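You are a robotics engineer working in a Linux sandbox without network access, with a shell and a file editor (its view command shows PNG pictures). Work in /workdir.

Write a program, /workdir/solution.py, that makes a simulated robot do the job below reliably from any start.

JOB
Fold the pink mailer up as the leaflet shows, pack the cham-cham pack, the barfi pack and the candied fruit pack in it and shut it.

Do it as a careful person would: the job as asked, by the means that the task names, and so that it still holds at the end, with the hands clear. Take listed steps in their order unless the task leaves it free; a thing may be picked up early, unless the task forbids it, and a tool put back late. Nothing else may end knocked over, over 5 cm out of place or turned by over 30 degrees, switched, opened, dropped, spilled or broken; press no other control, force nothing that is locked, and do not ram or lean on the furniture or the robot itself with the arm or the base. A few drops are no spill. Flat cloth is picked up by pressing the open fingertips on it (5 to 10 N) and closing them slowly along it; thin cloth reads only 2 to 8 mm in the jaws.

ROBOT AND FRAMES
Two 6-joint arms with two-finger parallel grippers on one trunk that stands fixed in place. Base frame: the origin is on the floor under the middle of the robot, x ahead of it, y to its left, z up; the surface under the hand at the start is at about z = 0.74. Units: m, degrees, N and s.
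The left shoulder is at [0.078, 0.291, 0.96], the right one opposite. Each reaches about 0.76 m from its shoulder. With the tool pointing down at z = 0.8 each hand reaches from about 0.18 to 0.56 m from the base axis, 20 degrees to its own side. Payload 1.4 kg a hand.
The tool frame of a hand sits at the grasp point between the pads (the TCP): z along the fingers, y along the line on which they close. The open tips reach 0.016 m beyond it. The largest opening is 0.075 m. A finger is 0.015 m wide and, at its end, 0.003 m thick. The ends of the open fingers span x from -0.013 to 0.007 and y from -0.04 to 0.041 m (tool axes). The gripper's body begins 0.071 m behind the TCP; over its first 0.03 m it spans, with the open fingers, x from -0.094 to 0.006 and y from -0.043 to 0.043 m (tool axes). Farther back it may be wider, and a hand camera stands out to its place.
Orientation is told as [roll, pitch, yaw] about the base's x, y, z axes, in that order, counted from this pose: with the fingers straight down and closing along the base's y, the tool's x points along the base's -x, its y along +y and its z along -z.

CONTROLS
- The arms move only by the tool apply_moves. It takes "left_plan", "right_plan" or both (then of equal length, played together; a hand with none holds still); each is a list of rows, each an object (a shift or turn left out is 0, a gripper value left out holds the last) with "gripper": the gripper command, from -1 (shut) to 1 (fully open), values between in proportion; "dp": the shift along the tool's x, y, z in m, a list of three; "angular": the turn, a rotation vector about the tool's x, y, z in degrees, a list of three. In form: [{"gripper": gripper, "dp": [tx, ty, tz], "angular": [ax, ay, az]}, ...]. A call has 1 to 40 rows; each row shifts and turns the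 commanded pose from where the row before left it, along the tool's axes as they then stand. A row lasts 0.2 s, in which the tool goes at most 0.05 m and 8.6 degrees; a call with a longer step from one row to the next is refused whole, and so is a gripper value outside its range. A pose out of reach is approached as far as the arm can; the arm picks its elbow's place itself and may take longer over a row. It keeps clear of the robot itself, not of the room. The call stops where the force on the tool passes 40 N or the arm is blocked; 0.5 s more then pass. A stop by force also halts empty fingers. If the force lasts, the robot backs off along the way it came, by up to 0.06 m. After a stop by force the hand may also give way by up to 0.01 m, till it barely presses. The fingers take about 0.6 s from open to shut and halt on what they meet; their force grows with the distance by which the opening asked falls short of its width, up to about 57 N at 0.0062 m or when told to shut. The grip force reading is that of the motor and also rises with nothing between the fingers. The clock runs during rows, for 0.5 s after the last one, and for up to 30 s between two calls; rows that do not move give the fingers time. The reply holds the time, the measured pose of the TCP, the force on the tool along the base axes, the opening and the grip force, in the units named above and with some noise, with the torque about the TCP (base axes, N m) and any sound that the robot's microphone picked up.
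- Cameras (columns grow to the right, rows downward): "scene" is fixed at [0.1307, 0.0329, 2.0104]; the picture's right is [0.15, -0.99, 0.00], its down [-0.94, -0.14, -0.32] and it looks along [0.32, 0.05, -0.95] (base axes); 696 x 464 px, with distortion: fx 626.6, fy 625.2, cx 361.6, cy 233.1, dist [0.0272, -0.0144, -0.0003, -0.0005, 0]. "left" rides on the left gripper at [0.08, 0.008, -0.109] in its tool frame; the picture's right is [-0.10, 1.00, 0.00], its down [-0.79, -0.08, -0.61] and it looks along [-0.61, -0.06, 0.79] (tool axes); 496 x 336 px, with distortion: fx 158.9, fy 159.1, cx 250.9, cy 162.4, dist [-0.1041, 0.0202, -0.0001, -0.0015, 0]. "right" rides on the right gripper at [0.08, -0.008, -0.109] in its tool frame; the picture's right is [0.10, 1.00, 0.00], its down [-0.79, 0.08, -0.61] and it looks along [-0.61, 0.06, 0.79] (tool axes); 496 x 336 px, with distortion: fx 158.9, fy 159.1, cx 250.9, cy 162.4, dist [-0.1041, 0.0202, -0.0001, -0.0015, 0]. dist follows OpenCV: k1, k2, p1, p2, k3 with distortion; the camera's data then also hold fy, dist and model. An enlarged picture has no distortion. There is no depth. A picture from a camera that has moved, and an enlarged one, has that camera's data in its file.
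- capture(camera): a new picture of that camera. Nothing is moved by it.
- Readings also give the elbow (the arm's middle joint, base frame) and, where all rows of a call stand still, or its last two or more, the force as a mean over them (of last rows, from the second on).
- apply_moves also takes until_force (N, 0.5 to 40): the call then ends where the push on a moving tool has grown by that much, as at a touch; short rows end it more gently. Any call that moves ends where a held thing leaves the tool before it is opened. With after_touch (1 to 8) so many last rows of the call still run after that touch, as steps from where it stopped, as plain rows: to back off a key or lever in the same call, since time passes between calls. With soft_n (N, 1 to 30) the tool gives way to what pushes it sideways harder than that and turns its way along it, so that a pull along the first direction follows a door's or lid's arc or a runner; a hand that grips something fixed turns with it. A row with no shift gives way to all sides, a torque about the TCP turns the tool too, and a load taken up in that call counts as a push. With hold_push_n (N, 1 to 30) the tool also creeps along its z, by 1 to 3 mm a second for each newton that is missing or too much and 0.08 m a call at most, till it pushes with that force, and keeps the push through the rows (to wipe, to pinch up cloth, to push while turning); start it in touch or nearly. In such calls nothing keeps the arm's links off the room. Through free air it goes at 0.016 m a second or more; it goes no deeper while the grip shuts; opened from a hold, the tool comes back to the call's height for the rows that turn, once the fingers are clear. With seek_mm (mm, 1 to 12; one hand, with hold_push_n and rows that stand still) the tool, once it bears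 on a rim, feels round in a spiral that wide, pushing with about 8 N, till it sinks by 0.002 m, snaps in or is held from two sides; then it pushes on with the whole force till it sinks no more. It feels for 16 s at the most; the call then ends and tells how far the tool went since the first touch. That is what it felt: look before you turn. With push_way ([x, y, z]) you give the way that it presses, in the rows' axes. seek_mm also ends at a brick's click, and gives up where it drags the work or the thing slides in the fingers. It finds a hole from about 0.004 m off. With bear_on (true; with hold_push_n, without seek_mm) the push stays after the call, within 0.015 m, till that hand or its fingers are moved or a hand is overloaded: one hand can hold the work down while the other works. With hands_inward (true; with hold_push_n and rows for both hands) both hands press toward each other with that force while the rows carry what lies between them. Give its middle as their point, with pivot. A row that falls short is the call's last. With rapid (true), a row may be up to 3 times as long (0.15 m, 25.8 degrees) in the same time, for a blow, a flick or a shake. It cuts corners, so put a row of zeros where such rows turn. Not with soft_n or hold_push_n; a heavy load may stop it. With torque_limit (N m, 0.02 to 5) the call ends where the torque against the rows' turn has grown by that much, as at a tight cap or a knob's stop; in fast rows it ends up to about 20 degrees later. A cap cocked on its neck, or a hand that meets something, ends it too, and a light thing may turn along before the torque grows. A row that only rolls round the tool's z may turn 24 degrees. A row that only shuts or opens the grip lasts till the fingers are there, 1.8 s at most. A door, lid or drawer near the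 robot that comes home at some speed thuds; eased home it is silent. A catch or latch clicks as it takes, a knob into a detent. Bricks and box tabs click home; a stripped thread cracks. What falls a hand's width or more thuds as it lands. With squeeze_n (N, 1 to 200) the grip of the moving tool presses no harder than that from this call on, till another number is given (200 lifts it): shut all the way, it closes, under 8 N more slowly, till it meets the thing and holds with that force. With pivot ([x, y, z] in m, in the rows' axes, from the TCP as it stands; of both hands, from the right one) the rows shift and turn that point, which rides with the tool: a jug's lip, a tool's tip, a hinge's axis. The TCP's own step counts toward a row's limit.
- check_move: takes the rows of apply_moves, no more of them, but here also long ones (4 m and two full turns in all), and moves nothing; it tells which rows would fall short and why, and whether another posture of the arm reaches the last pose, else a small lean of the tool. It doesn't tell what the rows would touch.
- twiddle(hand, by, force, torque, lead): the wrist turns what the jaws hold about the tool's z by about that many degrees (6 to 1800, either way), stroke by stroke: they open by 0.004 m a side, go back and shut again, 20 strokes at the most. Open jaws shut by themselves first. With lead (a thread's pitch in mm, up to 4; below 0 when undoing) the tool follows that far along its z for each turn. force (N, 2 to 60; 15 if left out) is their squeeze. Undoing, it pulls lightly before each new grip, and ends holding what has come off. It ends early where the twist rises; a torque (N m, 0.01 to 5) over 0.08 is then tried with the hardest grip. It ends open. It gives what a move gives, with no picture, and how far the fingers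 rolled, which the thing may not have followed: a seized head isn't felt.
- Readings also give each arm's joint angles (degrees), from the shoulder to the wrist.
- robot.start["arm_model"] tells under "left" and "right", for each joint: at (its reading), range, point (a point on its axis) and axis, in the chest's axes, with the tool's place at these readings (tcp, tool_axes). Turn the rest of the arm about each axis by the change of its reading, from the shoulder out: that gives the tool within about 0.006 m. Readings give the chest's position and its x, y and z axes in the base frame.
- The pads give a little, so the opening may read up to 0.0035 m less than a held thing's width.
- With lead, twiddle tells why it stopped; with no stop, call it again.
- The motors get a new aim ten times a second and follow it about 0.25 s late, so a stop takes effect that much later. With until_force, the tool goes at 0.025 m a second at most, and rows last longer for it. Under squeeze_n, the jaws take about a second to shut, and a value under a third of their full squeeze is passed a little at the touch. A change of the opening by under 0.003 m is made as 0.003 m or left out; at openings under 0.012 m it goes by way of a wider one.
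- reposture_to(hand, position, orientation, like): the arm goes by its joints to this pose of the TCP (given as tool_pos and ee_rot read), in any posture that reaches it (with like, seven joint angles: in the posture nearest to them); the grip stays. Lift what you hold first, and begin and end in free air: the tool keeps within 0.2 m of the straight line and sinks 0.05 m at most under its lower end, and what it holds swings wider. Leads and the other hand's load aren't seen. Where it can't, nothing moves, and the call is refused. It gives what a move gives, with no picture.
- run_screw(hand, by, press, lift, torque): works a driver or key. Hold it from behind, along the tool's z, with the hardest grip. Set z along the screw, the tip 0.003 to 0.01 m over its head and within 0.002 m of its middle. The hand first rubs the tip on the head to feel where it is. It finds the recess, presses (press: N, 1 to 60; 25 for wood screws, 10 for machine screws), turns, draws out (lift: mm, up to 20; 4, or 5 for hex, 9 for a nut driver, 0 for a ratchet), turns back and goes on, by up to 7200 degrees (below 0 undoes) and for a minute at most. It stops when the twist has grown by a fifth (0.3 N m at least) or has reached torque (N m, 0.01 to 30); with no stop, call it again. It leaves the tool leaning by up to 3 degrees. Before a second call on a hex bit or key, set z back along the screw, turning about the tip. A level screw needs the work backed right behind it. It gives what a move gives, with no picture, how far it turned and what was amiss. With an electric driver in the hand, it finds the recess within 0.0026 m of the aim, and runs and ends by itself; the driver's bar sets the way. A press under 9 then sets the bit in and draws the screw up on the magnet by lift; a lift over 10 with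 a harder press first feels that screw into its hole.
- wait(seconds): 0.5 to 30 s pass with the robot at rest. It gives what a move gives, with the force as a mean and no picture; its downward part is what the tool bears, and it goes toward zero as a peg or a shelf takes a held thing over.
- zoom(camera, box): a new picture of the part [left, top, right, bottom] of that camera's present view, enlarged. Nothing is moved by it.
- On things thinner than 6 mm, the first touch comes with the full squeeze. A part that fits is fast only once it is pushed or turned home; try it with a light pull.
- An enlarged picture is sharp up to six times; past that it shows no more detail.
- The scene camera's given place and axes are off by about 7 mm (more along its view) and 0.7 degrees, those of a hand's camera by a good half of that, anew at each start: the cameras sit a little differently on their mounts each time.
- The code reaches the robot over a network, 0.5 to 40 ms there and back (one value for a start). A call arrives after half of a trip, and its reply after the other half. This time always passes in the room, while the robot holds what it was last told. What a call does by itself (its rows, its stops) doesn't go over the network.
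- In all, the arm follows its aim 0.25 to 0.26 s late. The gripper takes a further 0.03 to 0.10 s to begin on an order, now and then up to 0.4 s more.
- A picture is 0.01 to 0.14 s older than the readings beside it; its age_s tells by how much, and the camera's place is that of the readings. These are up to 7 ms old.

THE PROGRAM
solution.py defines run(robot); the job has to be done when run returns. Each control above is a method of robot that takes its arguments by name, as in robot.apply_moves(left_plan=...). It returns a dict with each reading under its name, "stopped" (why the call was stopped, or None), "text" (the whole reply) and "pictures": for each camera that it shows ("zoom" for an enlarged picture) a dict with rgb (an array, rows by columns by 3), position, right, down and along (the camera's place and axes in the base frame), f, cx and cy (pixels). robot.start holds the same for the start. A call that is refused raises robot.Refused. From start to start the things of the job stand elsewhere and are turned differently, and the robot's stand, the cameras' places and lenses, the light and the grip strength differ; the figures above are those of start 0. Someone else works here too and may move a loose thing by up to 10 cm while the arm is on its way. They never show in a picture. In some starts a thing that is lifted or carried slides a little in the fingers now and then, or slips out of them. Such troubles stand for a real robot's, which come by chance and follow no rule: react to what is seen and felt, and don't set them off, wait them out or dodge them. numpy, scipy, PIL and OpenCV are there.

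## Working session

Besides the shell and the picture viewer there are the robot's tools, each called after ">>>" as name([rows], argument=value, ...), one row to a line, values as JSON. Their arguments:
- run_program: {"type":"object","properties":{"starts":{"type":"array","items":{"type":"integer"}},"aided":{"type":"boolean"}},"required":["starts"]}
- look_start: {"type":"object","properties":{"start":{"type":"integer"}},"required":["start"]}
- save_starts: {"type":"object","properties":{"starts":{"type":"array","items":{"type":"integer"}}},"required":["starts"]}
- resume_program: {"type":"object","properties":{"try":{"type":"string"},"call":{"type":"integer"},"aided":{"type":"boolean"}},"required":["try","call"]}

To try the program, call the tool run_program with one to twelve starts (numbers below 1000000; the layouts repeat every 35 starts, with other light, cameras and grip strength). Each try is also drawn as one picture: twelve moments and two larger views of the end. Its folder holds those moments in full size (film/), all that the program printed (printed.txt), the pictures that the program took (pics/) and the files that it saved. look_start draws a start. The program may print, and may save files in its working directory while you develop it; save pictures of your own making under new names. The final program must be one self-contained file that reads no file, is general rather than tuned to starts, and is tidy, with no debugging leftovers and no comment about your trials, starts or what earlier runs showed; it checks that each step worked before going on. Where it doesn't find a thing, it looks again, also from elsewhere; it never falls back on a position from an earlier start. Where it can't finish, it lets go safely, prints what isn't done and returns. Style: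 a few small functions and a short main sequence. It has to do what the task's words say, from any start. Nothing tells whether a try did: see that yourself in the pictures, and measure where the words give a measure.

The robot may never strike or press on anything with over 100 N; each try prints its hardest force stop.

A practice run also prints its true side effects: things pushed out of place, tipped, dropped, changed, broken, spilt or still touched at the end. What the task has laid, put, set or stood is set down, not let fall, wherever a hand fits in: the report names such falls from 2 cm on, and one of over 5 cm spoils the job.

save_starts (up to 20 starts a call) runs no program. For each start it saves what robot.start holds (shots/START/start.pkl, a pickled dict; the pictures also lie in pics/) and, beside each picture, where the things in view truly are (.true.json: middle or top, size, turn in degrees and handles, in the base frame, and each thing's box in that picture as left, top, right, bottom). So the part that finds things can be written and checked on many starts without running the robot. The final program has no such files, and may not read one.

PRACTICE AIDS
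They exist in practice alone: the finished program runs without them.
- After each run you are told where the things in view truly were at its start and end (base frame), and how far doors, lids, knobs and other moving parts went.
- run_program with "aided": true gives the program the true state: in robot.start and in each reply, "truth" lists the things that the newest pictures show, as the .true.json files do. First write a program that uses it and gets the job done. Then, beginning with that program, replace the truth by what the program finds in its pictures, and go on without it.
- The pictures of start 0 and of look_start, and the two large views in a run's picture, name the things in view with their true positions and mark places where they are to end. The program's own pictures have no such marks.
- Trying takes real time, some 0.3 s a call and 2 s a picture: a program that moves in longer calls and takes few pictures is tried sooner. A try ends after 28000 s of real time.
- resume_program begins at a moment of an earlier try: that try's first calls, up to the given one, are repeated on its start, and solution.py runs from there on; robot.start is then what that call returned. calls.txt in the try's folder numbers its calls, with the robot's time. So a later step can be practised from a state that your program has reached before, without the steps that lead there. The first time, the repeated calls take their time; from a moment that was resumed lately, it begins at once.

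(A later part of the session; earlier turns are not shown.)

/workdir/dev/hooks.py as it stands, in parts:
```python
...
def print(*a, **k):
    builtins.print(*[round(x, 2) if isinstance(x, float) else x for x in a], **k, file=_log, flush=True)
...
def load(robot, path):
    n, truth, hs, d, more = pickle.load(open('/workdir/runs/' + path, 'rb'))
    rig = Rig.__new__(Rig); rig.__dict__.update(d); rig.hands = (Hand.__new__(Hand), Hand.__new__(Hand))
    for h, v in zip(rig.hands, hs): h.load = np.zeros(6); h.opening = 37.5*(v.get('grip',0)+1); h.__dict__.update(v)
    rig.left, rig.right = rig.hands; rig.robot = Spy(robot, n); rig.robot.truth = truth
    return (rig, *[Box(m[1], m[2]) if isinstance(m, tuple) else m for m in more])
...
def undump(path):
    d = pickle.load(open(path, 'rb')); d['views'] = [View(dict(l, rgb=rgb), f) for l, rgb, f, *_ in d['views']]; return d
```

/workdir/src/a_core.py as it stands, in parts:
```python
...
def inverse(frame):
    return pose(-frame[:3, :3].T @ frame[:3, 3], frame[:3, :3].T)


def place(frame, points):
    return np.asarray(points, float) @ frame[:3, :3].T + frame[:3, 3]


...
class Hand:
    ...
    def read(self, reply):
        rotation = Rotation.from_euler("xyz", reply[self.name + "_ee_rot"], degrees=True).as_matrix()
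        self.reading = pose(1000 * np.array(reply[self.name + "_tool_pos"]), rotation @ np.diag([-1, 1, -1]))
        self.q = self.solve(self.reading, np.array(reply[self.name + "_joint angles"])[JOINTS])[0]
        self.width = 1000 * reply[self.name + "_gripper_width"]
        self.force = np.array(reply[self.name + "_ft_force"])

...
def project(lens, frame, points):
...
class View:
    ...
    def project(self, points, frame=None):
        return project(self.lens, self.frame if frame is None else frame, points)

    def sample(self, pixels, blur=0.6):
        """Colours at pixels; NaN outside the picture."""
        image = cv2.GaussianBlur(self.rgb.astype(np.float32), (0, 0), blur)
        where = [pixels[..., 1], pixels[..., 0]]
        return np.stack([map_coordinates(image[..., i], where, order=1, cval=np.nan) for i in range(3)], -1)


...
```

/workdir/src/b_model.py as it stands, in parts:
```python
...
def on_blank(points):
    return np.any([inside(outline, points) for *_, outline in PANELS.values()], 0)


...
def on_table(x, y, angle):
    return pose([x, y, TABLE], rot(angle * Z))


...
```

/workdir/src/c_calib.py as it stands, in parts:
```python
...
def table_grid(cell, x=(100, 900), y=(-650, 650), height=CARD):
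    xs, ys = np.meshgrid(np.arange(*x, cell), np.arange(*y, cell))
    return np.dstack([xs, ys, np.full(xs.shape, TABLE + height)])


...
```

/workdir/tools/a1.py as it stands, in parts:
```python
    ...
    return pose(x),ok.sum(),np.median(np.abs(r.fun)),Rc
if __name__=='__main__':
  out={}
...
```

```bash
cd /workdir; for f in lid lid2 e37 e38; do echo "#### $f"; cat dev/$f.py; done; cat tools/off.py tools/maps.py tools/mm.py
```

```text
#### lid
def touching(target, way):
    """The same pose, shifted so that the corner of the shut fingertips farthest along a way takes their middle's place."""
    return target @ pose(-np.clip(5 * way @ target[:3, :3], -1, 1) * [6, 2.5, 0])
def behind(box, name, spot, fingers, camera, force=(0, 0, 0)):
    """Station of a fingertip on a panel's outer face"""
    return touching(aim(box.at([*spot, 0], name), box.way(fingers), box.way(camera)), box.way(Z, name)), box.way(force, name)
def wing_grip(box, s, a, up=0):
    return box.bent({('wing',s):a}).panel(('wing',s))@aim([s*108,167,1.5],[-s,-0.8,0],-Y)@pose(-up*Z)
def pinch(box, s, u, front, opening):
    return box.frame@aim([s*u,front+opening/2,116],[-s,0,-0.8],-Z),(),opening
def flap_grip(box, s, lid, flap, up=0):
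    return box.bent({'lid':lid,'flap':flap}).panel('flap')@aim([s*47,236,1.5],[-s*np.tan(np.radians(55)),-1,0],s*X)@pose(-up*Z)
def flap_finger(box, s, lid, flap, push=0, d=32, off=0):
    b=box.bent({'lid':lid,'flap':flap})
    T,_=behind(b,'flap',(s*22,209+d),[-s*1.1,np.interp(lid+flap,[60,170],[0.1,1.0]),-1],s*X)
    return pose(b.way(-off*Z,'flap'))@T,b.way(-push*Y,'lid')
def lid_finger(box, s, lid, a, push=0, off=0):
    b=box.bent({'lid':lid})
    T,f=behind(b,'lid',(s*22,109.5+a),[-s*0.8,np.interp(lid,[25,60],[-0.2,0]),-1],s*X,push*Z)
    return pose(b.way(-off*Z,'lid'))@T,f
def fold_wings(rig,G):
    b=tbox(rig); g=Box(G,b.angles|{'lid':0})
    both=lambda f: {h:f(-h.side) for h in rig.hands}; grip=lambda w: dict.fromkeys(rig.hands,w)
    rig.move(both(lambda s:wing_grip(b,s,0,50)),grip=grip(40),rest=1,free=True)
    rig.move(both(lambda s:wing_grip(b,s,0)),step=12); rig.move(both(lambda s:wing_grip(b,s,0)),grip=grip(0),rest=3); st(rig,'gripped',b.frame)
    rig.move(both(lambda s:[wing_grip(Box(blend(b.frame,G,a/80),b.angles|{'lid':0}),s,a) for a in range(10,81,10)]),step=10,rest=2); st(rig,'80',G)
    for t in (1,-1):
        rig.move(both(lambda s:[wing_grip(g,s,90+s*t*a) for a in((0,14,28) if t>0 else(-14,0,14,28))]),step=12,rest=1); st(rig,'118',G)
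        rig.robot.wait(seconds=7)
    rig.move(both(lambda s:[wing_grip(g,s,a) for a in((65,70) if s>0 else(95,70))]),step=15); rig.move(both(lambda s:wing_grip(g,s,70)),grip=grip(24),rest=2)
    rig.move(both(lambda s:[wing_grip(g,s,70,35),pose(g.way([s*35,0,0]))@wing_grip(g,s,60,35),pinch(g,s,120,20,38)]),rest=1,free=True); st(rig,'open',G)
    for part in ([(92,20,38),(76,20,38)],[(62,21,36),(50,24,32)]):
        rig.move(both(lambda s:[pinch(g,s,*p) for p in part]),step=6,rest=1); st(rig,f'{part[-1]}',G)
    rig.move(both(lambda s:[pinch(g,s,48,45,9)]),step=4,rest=2); st(rig,'pinched',G)
    rig.robot.wait(seconds=1)
    rig.move(both(lambda s:[pinch(g,s,50,24,32),pinch(g,s,76,20,38),pinch(g,s,120,20,38)]),step=10,free=True); st(rig,'off',G)
def precrease(rig,s):
    h=rig.right if s>0 else rig.left
    b=tbox(rig); F=b.frame
    rig.move({h:flap_grip(b,s,0,0,60)},grip={h:40},rest=1,free=True)
    rig.move({h:flap_grip(b,s,0,0)},step=12); rig.move({h:flap_grip(b,s,0,0)},grip={h:0},rest=3); st(rig,'flap gripped',F,[h])
    for part,push,hold in (([(0,0),(0,20),(0,40),(0,60),(0,72)],0,6),([(0,55),(0,40),(15,38),(27,34),(37,32)],1.5,0),([(18,40)],0,0)):
        rig.move({h:[(flap_grip(b,s,*p),-5*Z+b.bent({'lid':p[0]}).way(push*Z,'lid')) for p in part]},step=8,rest=2); st(rig,f'{part[-1]}',F,[h])
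        if hold: rig.robot.wait(seconds=hold)
    rig.move({h:flap_grip(b,s,18,40)}); rig.move({h:flap_grip(b,s,18,40)},grip={h:25},rest=2)
    rig.move({h:flap_grip(b,s,18,40,60)},free=True); st(rig,'let go',F,[h])
def shut(rig,s):
    h,o=(rig.right,rig.left) if s>0 else (rig.left,rig.right)
    b=tbox(rig); F=b.frame; l,f=b.angles['lid'],b.angles['flap']
    rig.move({h:[raised(h.tips(h.goal),35),flap_finger(b,s,l,f,off=30)[0]],o:[pose(b.way([-s*140,0,20]))@(O:=lid_finger(b,-s,30,45,off=40)[0]),O]},grip={h:0,o:0},rest=1,free=True)
    st(rig,'near',F)
    for part in ([(l,f,0),(25,55,2),(28,72,4)],[(30,90,4.5),(30,112,4.5)]):
        rig.move({h:[flap_finger(b,s,*p) for p in part]},step=6,rest=1); st(rig,f'{part[-1]}',F,[h])
    if gap(tbox(rig).frame,F)[0]>20: return
    rig.move({o:[lid_finger(b,-s,30,45),lid_finger(b,-s,30,45,2)]},step=8); st(rig,'A on',F)
    for part in ((38,46),(53,58),(63,68)):
        rig.move({h:[flap_finger(b,s,a,114,4.5) for a in part],o:[lid_finger(b,-s,a,45,3) for a in part]},step=5,rest=1); st(rig,f'{part[-1]}',F)
    rig.move({h:[flap_finger(b,s,69,108),flap_finger(b,s,69,100,off=25)],o:[lid_finger(b,-s,70,45,5),lid_finger(b,-s,78,45,7)]},step=8,rest=1); st(rig,'B off',F)
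    rig.move({o:lid_finger(b,-s,90,45,14)},step=5,rest=2); st(rig,'pressed',F)
    rig.move({o:[lid_finger(b,-s,90,45),lid_finger(b,-s,90,45,off=50)]},step=10); st(rig,'off',F)
    rig.move({k:ready(k) for k in rig.hands},free=True); rig.view(h); rig.view(o); st(rig,'end',F)
#### lid2
def polar(centre, r, a):
    return np.array(centre) + r*np.array([np.cos(np.radians(a)), np.sin(np.radians(a))])
def astride(box, s, lid, a, pitch, opening, load=(0,0,0), off=0, out=42):
    b=box.bent({'lid':lid}); turn=rot(pitch*X)
    tip=b.at([s*12,109.5+a,-off],'lid')-box.way(turn@Y)*opening/2
    return pose(tip,box.frame[:3,:3]@turn@aim(Z,[-s*np.tan(np.radians(out)),0,-1],s*X)[:3,:3]),box.way(load),opening
def crease_flap(rig,s):
    h=rig.right if s>0 else rig.left
    b=tbox(rig); F=b.frame
    rig.move({h:flap_grip(b,s,0,0,60)},grip={h:40},rest=1,free=True)
    rig.move({h:flap_grip(b,s,0,0)},step=12); rig.move({h:flap_grip(b,s,0,0)},grip={h:0},rest=3); st(rig,'flap gripped',F,[h])
    rig.move({h:[(flap_grip(b,s,0,a),-5*Z) for a in(0,20,40,60,74)]},step=8,rest=2); st(rig,'74',F,[h])
    rig.robot.wait(seconds=7)
    rig.move({h:[flap_grip(b,s,0,a) for a in(60,46)]},step=12); rig.move({h:flap_grip(b,s,0,46)},grip={h:30},rest=2)
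    rig.move({h:[flap_grip(b,s,0,46,45),raised(flap_grip(b,s,0,30,45),30),astride(b,s,0,155,0,38,off=3)]},rest=1,free=True); st(rig,'over',F,[h])
def pinch_flap(rig,s):
    h=rig.right if s>0 else rig.left
    b=tbox(rig); F=b.frame
    def on(f,n,r=36):
        fwd,up=polar((0,0),r,90-f); way=polar((0,0),n,min(f+15,90))
        return astride(b,s,0,103+up,0,40,(0,-way[0],-way[1]),off=42-fwd)
    rig.move({h:[raised(on(20,0)[0],20),on(20,0)]},grip={h:40},step=12)
    for part in ([(40,0),(55,1.5),(72,3.5)],[(90,4)]):
        rig.move({h:[on(*p) for p in part]},step=6,rest=1); st(rig,f'{part[-1]}',F,[h])
    for part in ([(85,3.5)],[(70,2.5),(55,1)]):
        rig.move({h:[astride(b,s,0,a,0,36,-f*Z,off=2) for a,f in part]},step=6,rest=1); st(rig,f'{part[-1]}',F,[h])
    if tbox(rig).angles['flap']<110: raise Failed('flap')
    rig.move({h:[astride(b,s,0,55,0,9)]},step=4,rest=2); st(rig,'pinched',F,[h])
def close(rig,s,G):
    h=rig.right if s>0 else rig.left
    b0=tbox(rig); F=G
    held=lambda l,*load: (*astride(Box(blend(b0.frame,G,l/64),b0.angles),s,l,55,l,7,load)[:2],0)
    rig.move({h:held(0,0,0,0)},rest=3); st(rig,'shut',F,[h])
    rig.move({h:[held(0,0,0,-4),held(15,0,0,-5),held(30,0,0,-4),held(47,0,0,-3),held(64,0,0,-2.5)]},step=8,rest=2); st(rig,'64',F,[h])
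    b=tbox(rig)
    push=lambda l,n: -n*Z
    for part in ([(67,55,56,12,3.8),(68,55,42,24,3.8)],[(69,55,30,35,3.8),(70,55,18,46,3.8)],[(73,55,8,56,3.8),(76,55,5,75,3.8)],[(83,55,5,75,4),(90,55,5,75,6)],[(90,55,5,75,14)]):
        rig.move({h:[astride(b,s,l,a,p,w,push(l,n)) for l,a,p,w,n in part]},step=5,rest=1); st(rig,f'{part[-1]}',F,[h])
        if tbox(rig).angles['lid']<50: break
    save(rig,'pressed')
    rig.move({h:[astride(b,s,90,55,5,75),astride(b,s,90,55,5,75,off=60)]},step=10); st(rig,'off',F,[h])
    rig.move({k:ready(k) for k in rig.hands},free=True); rig.view(rig.left); rig.view(rig.right); st(rig,'end',F)
def wedged(box,s,lid,flap,df,dl,load,out=28):
    b=box.bent({'lid':lid,'flap':flap})
    back,front=(place(inverse(box.frame),p) for p in(b.at([0,209-dl,0],'lid'),b.at([0,209+df,0],'flap')))
    chord=back-front
    return astride(box,s,lid,99.5-dl,np.degrees(np.arctan2(chord[2],chord[1])),np.linalg.norm(chord),(0,*load))
def close2(rig,s):
    h=rig.right if s>0 else rig.left
    b=tbox(rig); F=b.frame
    def on(f,n,r=36):
        fwd,up=polar((0,0),r,90-f); way=polar((0,0),n,min(f+15,90))
        return astride(b,s,0,103+up,0,38,(0,-way[0],-way[1]),off=40-fwd)
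    rig.move({h:[raised(on(20,0)[0],20),on(20,0)]},grip={h:38},step=12)
    rig.move({h:[on(*p) for p in [(40,0),(55,1.5),(72,3.5)]]},step=6,rest=1); st(rig,'72',F,[h])
    for part in ([(12,80,36,2,(-0.8,-5)),(16,95,36,9,(-0.5,-5.5))],[(22,106,35,18,(0,-5.5)),(27,116,34,28,(0.5,-5.5))],[(40,117,34,30,(1,-4.5)),(54,117,34,31,(1,-4))],[(62,117,34,33,(1,-4)),(70,115,30,38,(1,-4))]):
        rig.move({h:[wedged(b,s,*p) for p in part]},step=6,rest=1); st(rig,f'{part[-1]}',F,[h])
    for part in ([(74,60,12,50,4),(77,58,5,75,4)],[(83,58,5,75,5),(90,58,5,75,7)],[(90,58,5,75,14)]):
        if tbox(rig).angles['lid']<55: break
        rig.move({h:[astride(b,s,l,a,p,w,-n*Z) for l,a,p,w,n in part]},step=5,rest=1); st(rig,f'{part[-1]}',F,[h])
    save(rig,'pressed'); rig.robot.wait(seconds=8)
    rig.move({h:[astride(b,s,90,58,5,75),astride(b,s,90,58,5,75,off=60)]},step=10); st(rig,'off',F,[h])
    rig.move({k:ready(k) for k in rig.hands},free=True); rig.view(rig.left); rig.view(rig.right); st(rig,'end',F)
def flap_grip(box, s, lid, flap, up=0):
    return box.bent({'lid':lid,'flap':flap}).panel('flap')@aim([s*51,240,1.5],[-s*np.tan(np.radians(70)),-1,0],Y)@pose(-up*Z)
def crease_flap(rig,s,G):
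    h=rig.right if s>0 else rig.left
    b=tbox(rig); F=G; g=Box(G,b.angles)
    rig.move({h:h.route(pose(b.way([s*60,-40,0]))@flap_grip(b,s,0,0,60),flap_grip(b,s,0,0,50))},grip={h:40},rest=1,free=True)
    rig.move({h:flap_grip(b,s,0,0)},step=12); rig.move({h:flap_grip(b,s,0,0)},grip={h:0},rest=3); st(rig,'flap gripped',F,[h])
    rig.move({h:flap_grip(g,s,0,0)},step=10); st(rig,'carried',F,[h])
    rig.move({h:[(flap_grip(g,s,0,a),-5*Z) for a in(0,20,40,60,80,96)]},step=8,rest=2); st(rig,'98',F,[h])
    rig.robot.wait(seconds=7)
    rig.move({h:[flap_grip(g,s,0,a) for a in(80,60)]},step=12); rig.move({h:flap_grip(g,s,0,60)},grip={h:24},rest=2)
    rig.move({h:h.route(flap_grip(g,s,0,60,50),raised(flap_grip(g,s,0,30,50),40),astride(g,s,0,150,0,46,off=3)[0])},rest=1,free=True); st(rig,'over',F,[h])
def close2(rig,s):
    h=rig.right if s>0 else rig.left
    b=tbox(rig); F=b.frame
    def on(l,f,n,w=48,r=41):
        tip=place(inverse(F),b.bent({'lid':l,'flap':f}).at([0,209+r,0],'flap'))
        return astride(b,s,0,tip[2]+3-59.5,0,w,(0,0,-n),off=tip[1]+w-53)
    rig.move({h:[raised(on(0,55,0)[0],12)]},grip={h:48},step=12)
    for part in ([(0,58,0),(6,75,1.8),(10,90,3.5)],[(11,102,3.5),(12,112,3,48,42)]):
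        rig.move({h:[on(*p) for p in part]},step=6,rest=1); st(rig,f'{part[-1]}',F,[h])
    for part in ([(16,112,42,22,(-1.2,-3.5)),(22,112,42,24,(-2,-4)),(30,112,41,26,(-1.8,-4))],[(42,112,40,28,(-1.2,-4.2)),(54,112,40,28,(-1,-4.2))],[(62,112,38,30,(-1,-4.2)),(70,110,33,36,(-1,-4.2))]):
        rig.move({h:[wedged(b,s,*p) for p in part]},step=6,rest=1); st(rig,f'{part[-1]}',F,[h])
    for part in ([(74,62,12,50,5),(77,62,5,75,5.5)],[(83,62,5,75,6),(90,62,5,75,8)],[(90,62,5,75,14)]):
        rig.move({h:[astride(b,s,l,a,p,w,(0,-1,-n)) for l,a,p,w,n in part]},step=5,rest=1); st(rig,f'{part[-1]}',F,[h])
    save(rig,'pressed'); rig.robot.wait(seconds=8)
    rig.move({h:[astride(b,s,90,58,5,75),astride(b,s,90,58,5,75,off=60)]},step=10); st(rig,'off',F,[h])
    rig.move({k:ready(k) for k in rig.hands},free=True); rig.view(rig.left); rig.view(rig.right); st(rig,'end',F)
#### e37
def exp(robot):
    rig,=load(robot,'059_start34/ck_pressed.pkl'); L,R=rig.hands; h=R; s=1
    b=Box(on_table(460.5,1.5,-89),{'back':90}); F=b.frame
    rig.move({h:[astride(b,s,90,62,5,75),astride(b,s,90,62,5,75,off=60)]},step=10); st(rig,'off',F,[h])
    F=tbox(rig).frame
    P=lowest(lean(F,[8,-28,61],s,22,0,s*X))
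    rig.move({h:raised(P,35)},grip={h:0},rest=2,free=True)
    for n in(2,5,12):
        rig.move({h:(P,-n*Z)},step=6,rest=2); st(rig,f'{n}',F,[h])
    rig.move({h:[P,raised(P,30)]},step=10); st(rig,'quick off',F,[h])
    rig.robot.wait(seconds=5); st(rig,'5s',F,[h])
    rig.move({h:[P,(P,-10*Z)]},step=6,rest=2); rig.robot.wait(seconds=10); st(rig,'held',F,[h])
    rig.move({h:[P,raised(P,30)]},step=10); st(rig,'off',F,[h])
    rig.robot.wait(seconds=15); st(rig,'15s',F,[h])
    rig.move({k:ready(k) for k in rig.hands},free=True); rig.view(rig.left); rig.view(rig.right); rig.view(None,place(F,[0,0,40]),130); st(rig,'end',F)
#### e38
def exp(robot):
    rig=Rig(Spy(robot)); t0=time.time()
    B,views=calibrate(rig); m=rig.robot.truth['pink mailer']
    print('B',B[:3,3],angle_of(B),m['centre'],m['yaw'],'t',time.time()-t0)
    for h in rig.hands: print(h.offsets)
    save(rig,'cal',B)
    c=place(B,[0,45,0])
    rig.move({h:aim([np.clip(c[0]-70,330,430),np.clip(c[1],-60,90)+h.side*215,TABLE+190],[0.21,0,-1],-X) for h in rig.hands},grip=dict.fromkeys(rig.hands,0),step=40,rest=1,free=True)
    looks=[rig.view(h,c,260) for h in rig.hands]+[rig.view(h) for h in rig.hands]
    dump('survey',views+looks,B=B,truth=rig.robot.truth)
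# offline: exec sources, load a checkpoint without robot
NOLOG=1
import glob
exec(''.join(open(f).read() for f in sorted(glob.glob('/workdir/src/*.py')))+open('/workdir/dev/hooks.py').read())
del print
class Dummy:
    start={}; Refused=Exception
def offline(path='008_start34/ck_cal.pkl'): return load(Dummy(),path)
def _seg(a,b,n): return np.linspace(a,b,n)
def hand_points(w):
    P=[];tag=[]
    def add(p,t): p=np.reshape(p,(-1,3)); P.append(p); tag.extend([t]*len(p))
    for s in(1,-1):
        for z in np.arange(0,-69,-4.):
            rear=np.interp(-z,[0,50,61,68],[-5.5,-52,-70,-95]); th=np.interp(-z,[0,25,68],[2.5,6.5,24])
            for x in np.linspace(6.3,rear,int((6.3-rear)/8)+2):
                f=1 if x>-15 else 0.5
                add([[x,s*w/2,z],[x,s*(w/2+th*f),z]],'tip' if z>-13 else 'finger')
    g=lambda xs,ys,zs: np.stack(np.meshgrid(xs,ys,zs),-1)
    add(g(_seg(-96,6.5,9),_seg(-w/2-36,w/2+36,8),[-68,-78]),'carriage')
    add(g(_seg(-96,6.5,9),_seg(-42,42,7),[-78,-102]),'body')
    for z in range(-110,-200,-15): add([[-44+29*np.cos(a),29*np.sin(a),z] for a in np.arange(0,6.28,.6)],'motor')
    add(g(_seg(-15,80,9),[0],[-138]),'stick'); add(g([72,102],[-20,20],[-122,-150]),'camera')
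    return np.vstack(P),np.array(tag)
def arm_points(h,q,w):
    P,t=hand_points(w); P=place(h.tips(q),P)
    _,pts,ax=h.chain(q+h.offsets); pts=place(h.base,pts); S=[];sph=np.array([[1,0,0],[-1,0,0],[0,1,0],[0,-1,0],[0,0,1],[0,0,-1]])
    for c,r in [(pts[4]+ax[4]*d,32) for d in(-60,-30,0,25)]+[(pts[3],38)]+[(p,32) for p in _seg(pts[3],pts[2],7)]: S.append(c+r*sph)
    S=np.vstack(S); return np.vstack([P,S]),np.r_[t,['wrist']*len(S)]
def panel_gap(box,name,P):
    l=place(inverse(box.panel(name)),P); o=PANELS[name][3]; a,b=o,np.roll(o,-1,0); d=b-a
    t=np.clip(((l[:,None,:2]-a)*d).sum(-1)/(d*d).sum(-1),0,1); e=np.linalg.norm(l[:,None,:2]-a-t[...,None]*d,axis=-1).min(1)*~inside(o,l)
    return np.hypot(e,np.maximum(abs(l[:,2]-1.5)-1.5,0))
from scipy.spatial import cKDTree
def check(tag,box,items,skip=(),near=8):
    """items: {hand:(pose,w)}"""
    out=f'{tag}:'; A={}
    for h,(T,w) in items.items():
        h.range[2,0]=18
        q,m=h.joints_for(T,h.goal)
        if m>1: q,m=min((h.joints_for(T,s) for s in(h.zero,np.array([0,30,100,0,90,0.]))),key=lambda r:r[1])
        if m<1: h.goal=q
        P,t=A[h]=arm_points(h,q,w); out+=f' {h.name[0]}{q.round().astype(int).tolist()}'+(f' MISS{m:.0f}' if m>1 else '')
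        body=t!='tip'; z=P[body,2]-TABLE; i=z.argmin()
        if t[body][i]!='finger' and z[i]<40: out+=f' table:{t[body][i]}{z[i]:.0f}'
        mid=(abs(P[:,1])<260)&(P[:,2]<1000)
        if P[mid,0].min()<190: out+=f' trunk x{P[mid,0].min():.0f}'
        for n in PANELS:
            if n in skip: continue
            d=panel_gap(box,n,P[body]); i=d.argmin()
            if d[i]<near: out+=f' {n}:{t[body][i]}{d[i]:.0f}'
    if len(A)==2:
        (P,t),(Q,u)=A.values(); d,j=cKDTree(Q).query(P); i=d.argmin(); out+=f' hands {t[i]}/{u[j[i]]} {d[i]:.0f}'
    print(out.replace("'",''))
import json,glob,pickle,sys
exec(open('src/a_core.py').read()+open('src/b_model.py').read())
ims=[]
for s in range(35):
    st=pickle.load(open(f'shots/{s}/start.pkl','rb')); p=st['pictures']['scene']
    v=View(p,camera_pose(p)); c=4
    ys,xs=np.meshgrid(np.arange(640,-640,-c),np.arange(900,160,-c))
    im=np.nan_to_num(v.sample(v.project(np.dstack([xs,ys,xs*0+740.])))).astype(np.uint8)[...,::-1].copy()
    px=lambda P: np.int32(np.round(np.c_[(640-P[:,1])/c,(900-P[:,0])/c]))
    T={}
    for f in glob.glob(f'shots/{s}/pics/*.true.json'):
        for t in json.load(open(f))['things']: T[t['name']+str(t.get('centre'))]=t
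    for t in T.values():
        if t['name']=='pink mailer':
            B=on_table(t['centre'][0]*1000,t['centre'][1]*1000,t['yaw'])
            for *_,o in PANELS.values(): cv2.polylines(im,[px(place(B,np.c_[o,o[:,0]*0]))],True,(255,0,255),1)
        elif 'size' in t and 'centre' in t and 'mailer' not in t['name']:
            B=on_table(t['centre'][0]*1000,t['centre'][1]*1000,t.get('yaw',0)); o=np.array([[1,1,0],[1,-1,0],[-1,-1,0],[-1,1,0]])*np.array(t['size'])*500
            cv2.polylines(im,[px(place(B,o))],True,(0,255,255) if 'pack' in t['name'] else (0,0,255),1)
    cv2.circle(im,(160,int((900-430)/c)),int(235/c),(255,255,255),1)
    cv2.putText(im,str(s),(3,16),0,0.6,(255,255,255),2); ims.append(im)
ims.append(ims[0]*0)
cv2.imwrite('view/a.jpg',np.vstack([np.hstack(ims[i:i+5]) for i in range(0,35,5)]),[cv2.IMWRITE_JPEG_QUALITY,90])
import sys,cv2,numpy as np
# usage: mm.py out cols width files...
out,cols,w=sys.argv[1],int(sys.argv[2]),int(sys.argv[3])
ims=[]
for f in sys.argv[4:]:
    im=cv2.imread(f); h=int(im.shape[0]*w/im.shape[1]); im=cv2.resize(im,(w,h),interpolation=cv2.INTER_AREA if w<im.shape[1] else cv2.INTER_CUBIC)
    cv2.putText(im,f.split('/')[-1][:-4],(4,16),0,0.55,(0,255,255),1,cv2.LINE_AA); ims.append(im)
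H=max(i.shape[0] for i in ims)
ims=[np.pad(i,((0,H-i.shape[0]),(0,0),(0,0))) for i in ims]
while len(ims)%cols: ims.append(ims[0]*0)
cv2.imwrite(out,np.vstack([np.hstack(ims[i:i+cols]) for i in range(0,len(ims),cols)]),[cv2.IMWRITE_JPEG_QUALITY,88])
```

```bash
cd /workdir; python3 tools/maps.py; ls runs/062_start0 runs/062_start0/pics; ls runs/061_start34 runs/061_start34/pics; nproc; cat shots/0/pics/000_scene.true.json | python3 -c "
import json,sys
d=json.load(sys.stdin)
for t in d['things']: print({k:v for k,v in t.items() if k in('name','centre','size','yaw','top')})"
```

```text
runs/062_start0:
calls.txt
ck_cal.pkl
film
film.png
log.txt
pics
printed.txt
solution.py
survey.pkl

runs/062_start0/pics:
000_left.json
000_left.png
000_right.json
000_right.png
000_scene.json
000_scene.png
002_scene.json
002_scene.png
003_left.json
003_left.png
004_right.json
004_right.png
005_zoom.json
005_zoom.png
007_left.json
007_left.png
008_right.json
008_right.png
011_left.json
011_left.png
012_right.json
012_right.png
014_left.json
014_left.png
015_right.json
015_right.png
018_left.json
018_left.png
019_right.json
019_right.png
021_left.json
021_left.png
022_right.json
022_right.png
025_left.json
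025_left.png
026_right.json
026_right.png
028_left.json
028_left.png
029_right.json
029_right.png
032_left.json
032_left.png
033_right.json
033_right.png
035_zoom.json
035_zoom.png
038_zoom.json
038_zoom.png
039_zoom.json
039_zoom.png
040_left.json
040_left.png
041_right.json
041_right.png
runs/061_start34:
calls.txt
film
film.png
log.txt
pics
printed.txt
solution.py

runs/061_start34/pics:
331_left.json
331_left.png
332_right.json
332_right.png
333_zoom.json
333_zoom.png
2
{'name': 'pink mailer', 'centre': [0.466, 0.049, 0.741], 'size': [0.176, 0.103, 0.003], 'yaw': 37.0}
{'name': 'cham-cham pack', 'centre': [0.556, -0.168, 0.752], 'size': [0.1, 0.045, 0.024], 'yaw': 93.0}
{'name': 'pink mailer inside', 'top': [0.464, 0.052, 0.743], 'size': [0.132, 0.076], 'yaw': 37.0}
{'name': 'barfi pack', 'centre': [0.458, 0.37, 0.75], 'size': [0.075, 0.04, 0.02], 'yaw': -36.0}
{'name': 'candied fruit pack', 'centre': [0.713, 0.017, 0.75], 'size': [0.055, 0.04, 0.02], 'yaw': -84.0}
{'name': 'pink mailer left inner wall', 'centre': [0.321, -0.06, 0.741]}
{'name': 'pink mailer left wall top', 'centre': [0.346, -0.041, 0.741]}
{'name': 'pink mailer left outer wall', 'centre': [0.372, -0.021, 0.741]}
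{'name': 'pink mailer left front ear', 'centre': [0.427, -0.079, 0.741]}
{'name': 'pink mailer left lid wing', 'centre': [0.292, 0.118, 0.741]}
{'name': 'pink mailer lid', 'centre': [0.371, 0.177, 0.741]}
{'name': 'pink mailer tuck flap', 'centre': [0.326, 0.237, 0.741]}
{'name': 'pink mailer left back ear', 'centre': [0.333, 0.048, 0.741]}
{'name': 'pink mailer back wall', 'centre': [0.418, 0.113, 0.741]}
{'name': 'steel leg sleeve', 'centre': [0.372, -0.327, 0.773], 'size': [0.018, 0.017, 0.046], 'yaw': -90.0}
{'name': 'brass pillar sleeve', 'centre': [0.424, -0.327, 0.789], 'size': [0.018, 0.017, 0.078], 'yaw': -90.0}
```

View /workdir/view/a.jpg

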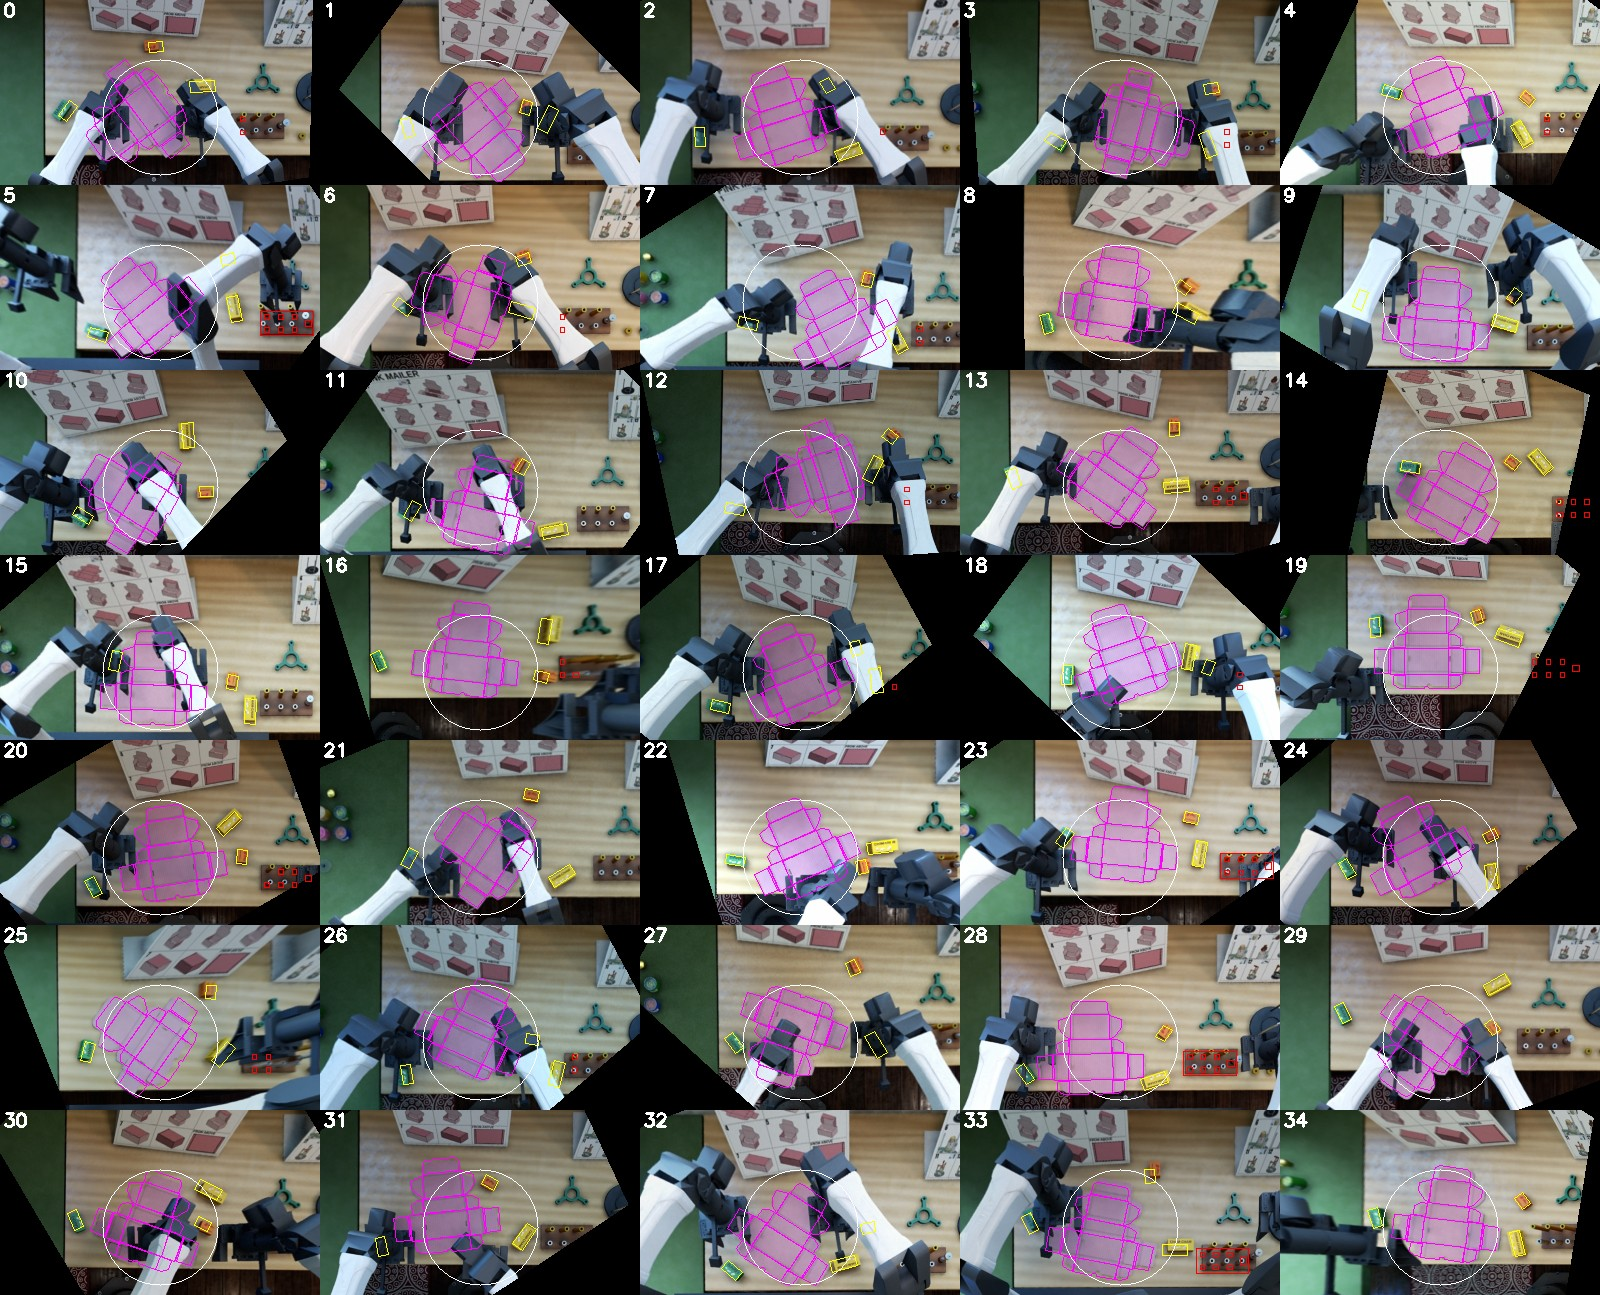

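```bash
cd /workdir; python3 tools/mm.py view/a.jpg 4 480 runs/062_start{0,9,27,28}/pics/03[89]_zoom.png runs/062_start{0,28}/pics/04*.png $(ls runs/036_start34/pics/*.png | tail -3) $(ls runs/046_start34/pics/*.png | tail -3) $(ls runs/048_start34/pics/*.png | tail -3) $(ls runs/061_start34/pics/*.png | tail -3)
```

```text
(no output)
```

View /workdir/view/a.jpg

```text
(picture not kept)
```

```bash
cd /workdir; cat > tools/maps2.py <<'EOF'
exec(open('tools/off.py').read())
import sys
ims=[]
for s in (0,1,7,9,10,14,15,19,27,28,29,31):
    d=undump(f'runs/062_start{s}/survey.pkl'); c=2.5
    ys,xs=np.meshgrid(np.arange(600,-600,-c),np.arange(850,100,-c)); G=np.dstack([xs,ys,xs*0+740.])
    A=[]
    for v in d['views'][1:]:
        col=v.sample(v.project(G)); loc=place(inverse(v.frame),G); col[(loc[...,2]<30)|(np.hypot(loc[...,0],loc[...,1])>2*loc[...,2])]=np.nan
        col[col.mean(-1)<45]=np.nan
        A.append(col)
    im=np.nan_to_num(np.nanmedian(A,0)).astype(np.uint8)[...,::-1].copy()
    for x in range(200,801,100): cv2.line(im,(0,int((850-x)/c)),(480,int((850-x)/c)),(0,0,255) if x==600 else (255,255,255),1)
    for y in range(-400,401,200): cv2.line(im,(int((600-y)/c),0),(int((600-y)/c),300),(255,255,255),1)
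    cv2.putText(im,str(s),(3,16),0,0.6,(0,255,255),2); ims.append(im)
cv2.imwrite('view/a.jpg',np.vstack([np.hstack(ims[i:i+4]) for i in range(0,12,4)]),[cv2.IMWRITE_JPEG_QUALITY,90])
EOF
python3 -W ignore tools/maps2.py
```

```text
(no output)
```

View /workdir/view/a.jpg

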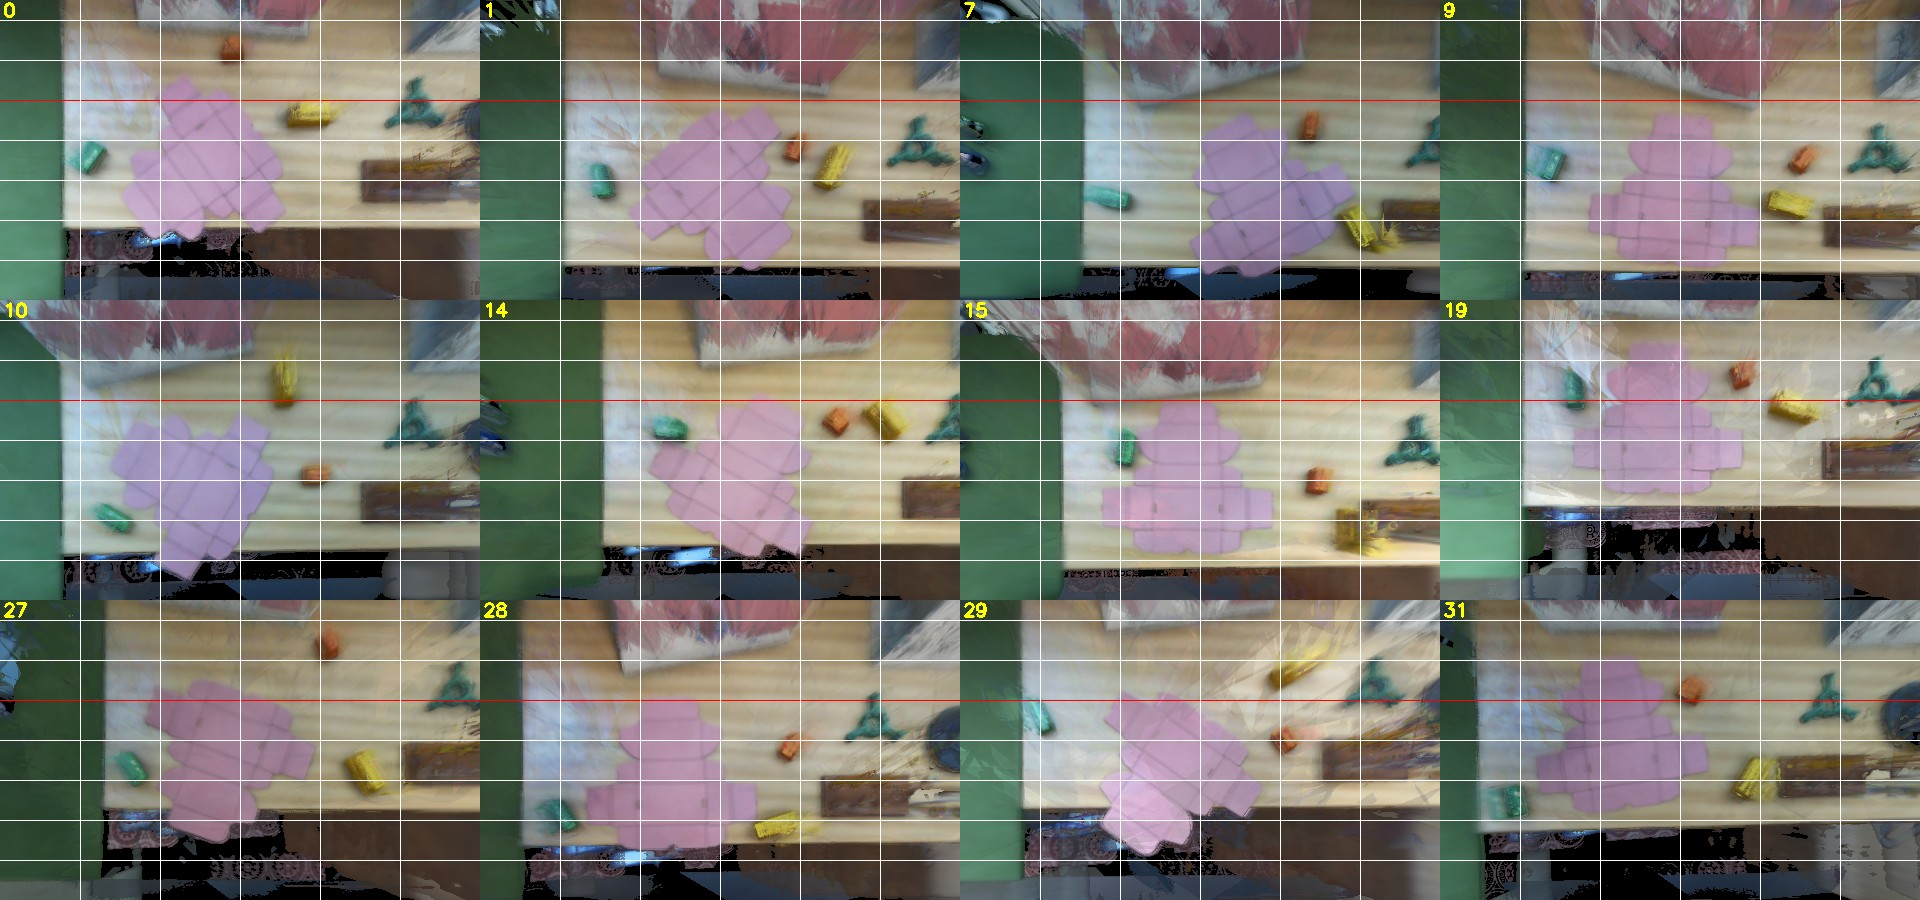

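```bash
cd /workdir
cat > tools/col.py <<'EOF'
exec(open('tools/off.py').read())
S=(0,1,7,9,10,14,15,19,27,28,29,31)
def survey_data(s):
    d=undump(f'runs/062_start{s}/survey.pkl'); m=d['truth']['pink mailer']
    d['shift']=d['B']@inverse(on_table(m['centre'][0]*1000,m['centre'][1]*1000,m['yaw']))
    d['packs']={n:(d['shift']@on_table(t['centre'][0]*1000,t['centre'][1]*1000,t['yaw']),np.array(t['size'])*1000) for n,t in d['truth'].items() if 'pack' in n}
    return d
def hsv(c): return cv2.cvtColor(np.float32(c).reshape(-1,1,3)/255,cv2.COLOR_RGB2HSV).reshape(-1,3)
if __name__=='__main__':
  import matplotlib; matplotlib.use('Agg'); import matplotlib.pyplot as plt
  fig,ax=plt.subplots(1,2,figsize=(16,8))
  for s in S:
    d=survey_data(s); G=lambda a,b,z: np.stack(np.meshgrid(np.linspace(-a,a,7),np.linspace(-b,b,5),[z]),-1).reshape(-1,3)
    sets={n[:4]:place(F,G(z[0]*.42,z[1]*.38,z[2])) for n,(F,z) in d['packs'].items()}
    sets['pink']=place(d['B'],G(80,90,3)); 
    for i,v in enumerate(d['views'][:19]):
        for k,P in sets.items():
            c=v.sample(v.project(P)); l=place(inverse(v.frame),P)
            if np.isnan(c).any() or (np.hypot(l[:,0],l[:,1])>1.8*l[:,2]).any(): continue
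            c=np.median(c,0)
            if c.mean()<40: continue
            h=hsv(c)[0]; col={'cham':'y','barf':'c','cand':'r','pink':'m'}[k]
            ax[0].plot((h[0]+90)%360-90,h[1],col+('x' if i==0 else '.'),ms=4); ax[1].plot((h[0]+90)%360-90,h[2],col+'.',ms=3)
        if i in(1,2,5,6):
            P=table_grid(37,(340,580),(-600,600),0).reshape(-1,3); P=P[~on_blank(place(inverse(d['B']),P)*.85)]
            c=v.sample(v.project(P)); c=c[~np.isnan(c).any(1)]; h=hsv(c)
            ax[0].plot((h[:,0]+90)%360-90,h[:,1],'k,'); ax[1].plot((h[:,0]+90)%360-90,h[:,2],'k,')
  ax[0].grid(); ax[1].grid(); plt.tight_layout(); plt.savefig('view/a.png',dpi=90)
EOF
python3 tools/col.py
```

```text
Traceback (most recent call last):
  File "/workdir/tools/col.py", line 10, in <module>
    import matplotlib; matplotlib.use('Agg'); import matplotlib.pyplot as plt
    ^^^^^^^^^^^^^^^^^
ModuleNotFoundError: No module named 'matplotlib'
```

View /workdir/view/a.png

```text
The path /workdir/view/a.png does not exist. Please provide a valid path.
```

```bash
cd /workdir; python3 - <<'EOF'
s=open('tools/col.py').read()
a=s.index("  import matplotlib"); b=s.index("  for s in S:")
s=s[:a]+'''  im=np.full((700,1800,3),255,np.uint8)
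  for k in (0,1):
    for hh in range(-90,271,30): cv2.line(im,(int(k*900+(hh+90)*2.5),0),(int(k*900+(hh+90)*2.5),700),(200,200,200)); cv2.putText(im,str(hh),(int(k*900+(hh+90)*2.5),12),0,.45,(0,0,0))
  for y in range(0,700,70): cv2.line(im,(0,y),(1800,y),(200,200,200))
  def plot(h,col,r):
    for k in (0,1): cv2.circle(im,(int(k*900+((h[0]+90)%360)*2.5),int(700-700*h[1+k])),r,col,-1)
'''+s[b:]
s=s.replace("col={'cham':'y','barf':'c','cand':'r','pink':'m'}[k]","col={'cham':(0,200,200),'barf':(200,200,0),'cand':(0,80,255),'pink':(255,0,255)}[k]")
import re
s=re.sub(r"            ax\[0\].plot\(\(h\[0\].*\n","            plot(h,col,4 if i==0 else 2)\n",s)
s=re.sub(r"            ax\[0\].plot\(\(h\[:,0\].*\n","            for x in h: plot(x,(0,0,0),1)\n",s)
s=re.sub(r"  ax\[0\].grid.*\n","  cv2.imwrite('view/a.png',im)\n",s)
open('tools/col.py','w').write(s)
EOF
python3 tools/col.py
```

```text
(no output)
```

View /workdir/view/a.png

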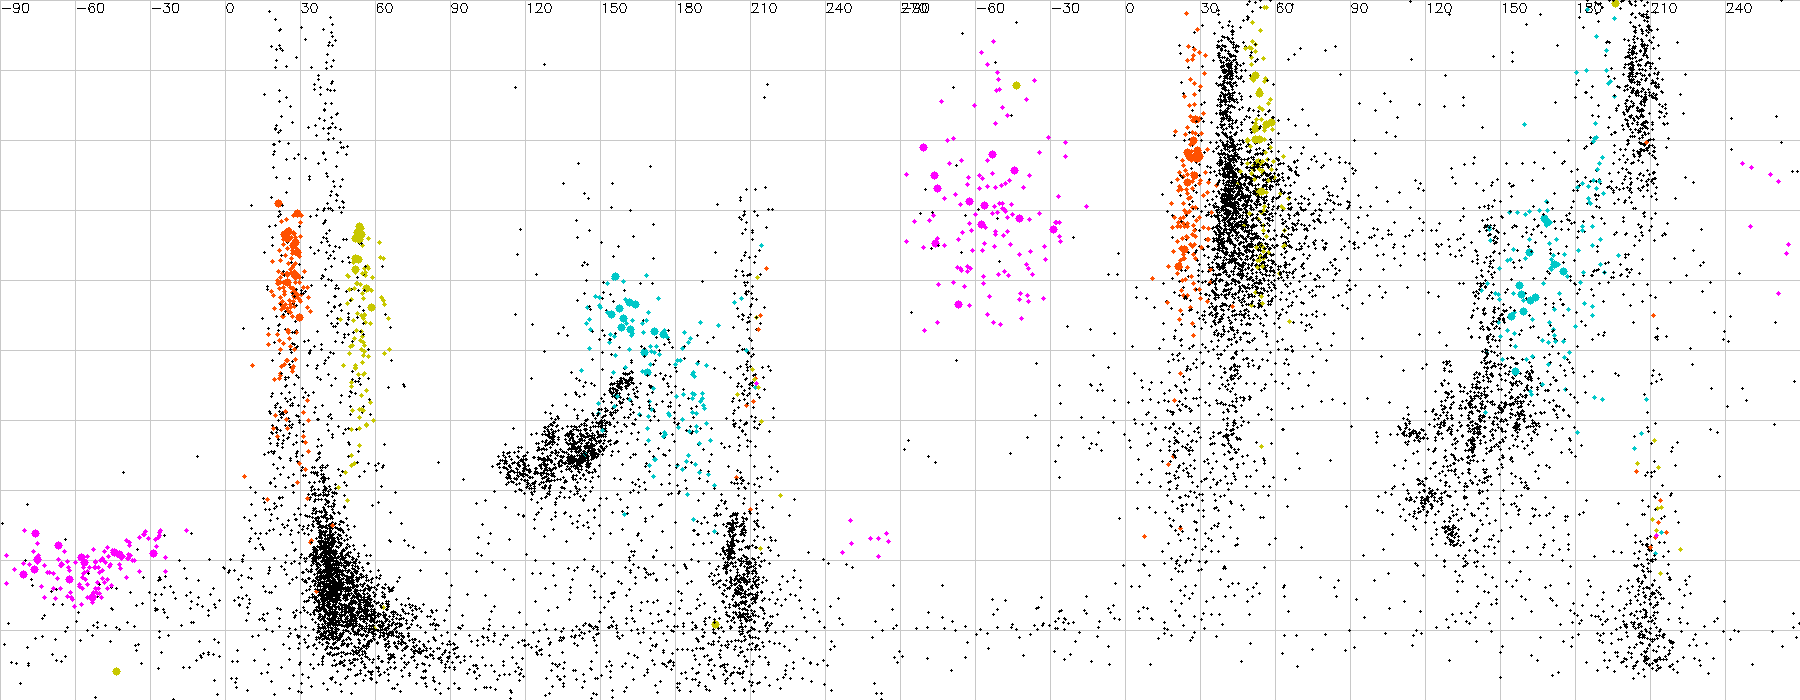

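```bash
cd /workdir; python3 - <<'EOF'
s=open('tools/col.py').read()
s=s.replace("    for i,v in enumerate(d['views'][:19]):\n","""    cam=lambda i: 0 if i==0 else 1+(i+1)%2
    ref={k:np.nanmedian([np.nanmedian(v.sample(v.project(sets['pink'])),0) for i,v in enumerate(d['views'][:19]) if cam(i)==k],0) for k in range(3)}
    print(s,*ref.values())
    for i,v in enumerate(d['views'][:19]):
        g=np.array([1.09,.88,1.05])/ref[cam(i)]*ref[cam(i)].mean(); v.rgb=v.rgb*g
""")
open('tools/col2.py','w').write(s)
EOF
python3 -W ignore tools/col2.py
```

```text
0 [156.  126.7 166.3] [186.8 150.1 181.7] [189.5 158.8 195.5]
1 [173.3 137.9 171.7] [170.5 136.  166.3] [186.2 151.2 180.6]
7 [188.8 165.  201.1] [151.  126.7 157.4] [133.4 116.7 154.5]
9 [181.3 155.4 191. ] [187.  150.3 177.4] [157.9 128.2 152.5]
10 [176.9 148.7 186.2] [161.4 140.9 174.4] [158.6 150.7 193.8]
14 [171.5 135.6 152.6] [192.  163.6 187.7] [200.6 163.  177.5]
15 [198.8 169.6 195.4] [218.5 177.4 202.1] [179.4 155.1 182.7]
19 [180.6 150.4 181.7] [163.2 137.6 162.5] [216.7 187.7 216.7]
27 [175.3 138.9 164.6] [173.8 134.1 152.7] [146.  117.5 136.9]
28 [192.9 152.1 182.1] [183.1 146.8 172. ] [180.9 146.3 171.5]
29 [180.3 145.  178.1] [226.  189.9 220.3] [175.9 147.9 169.8]
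31 [140.4 112.2 143.9] [147.8 120.6 147.6] [154.7 127.  157.8]
```

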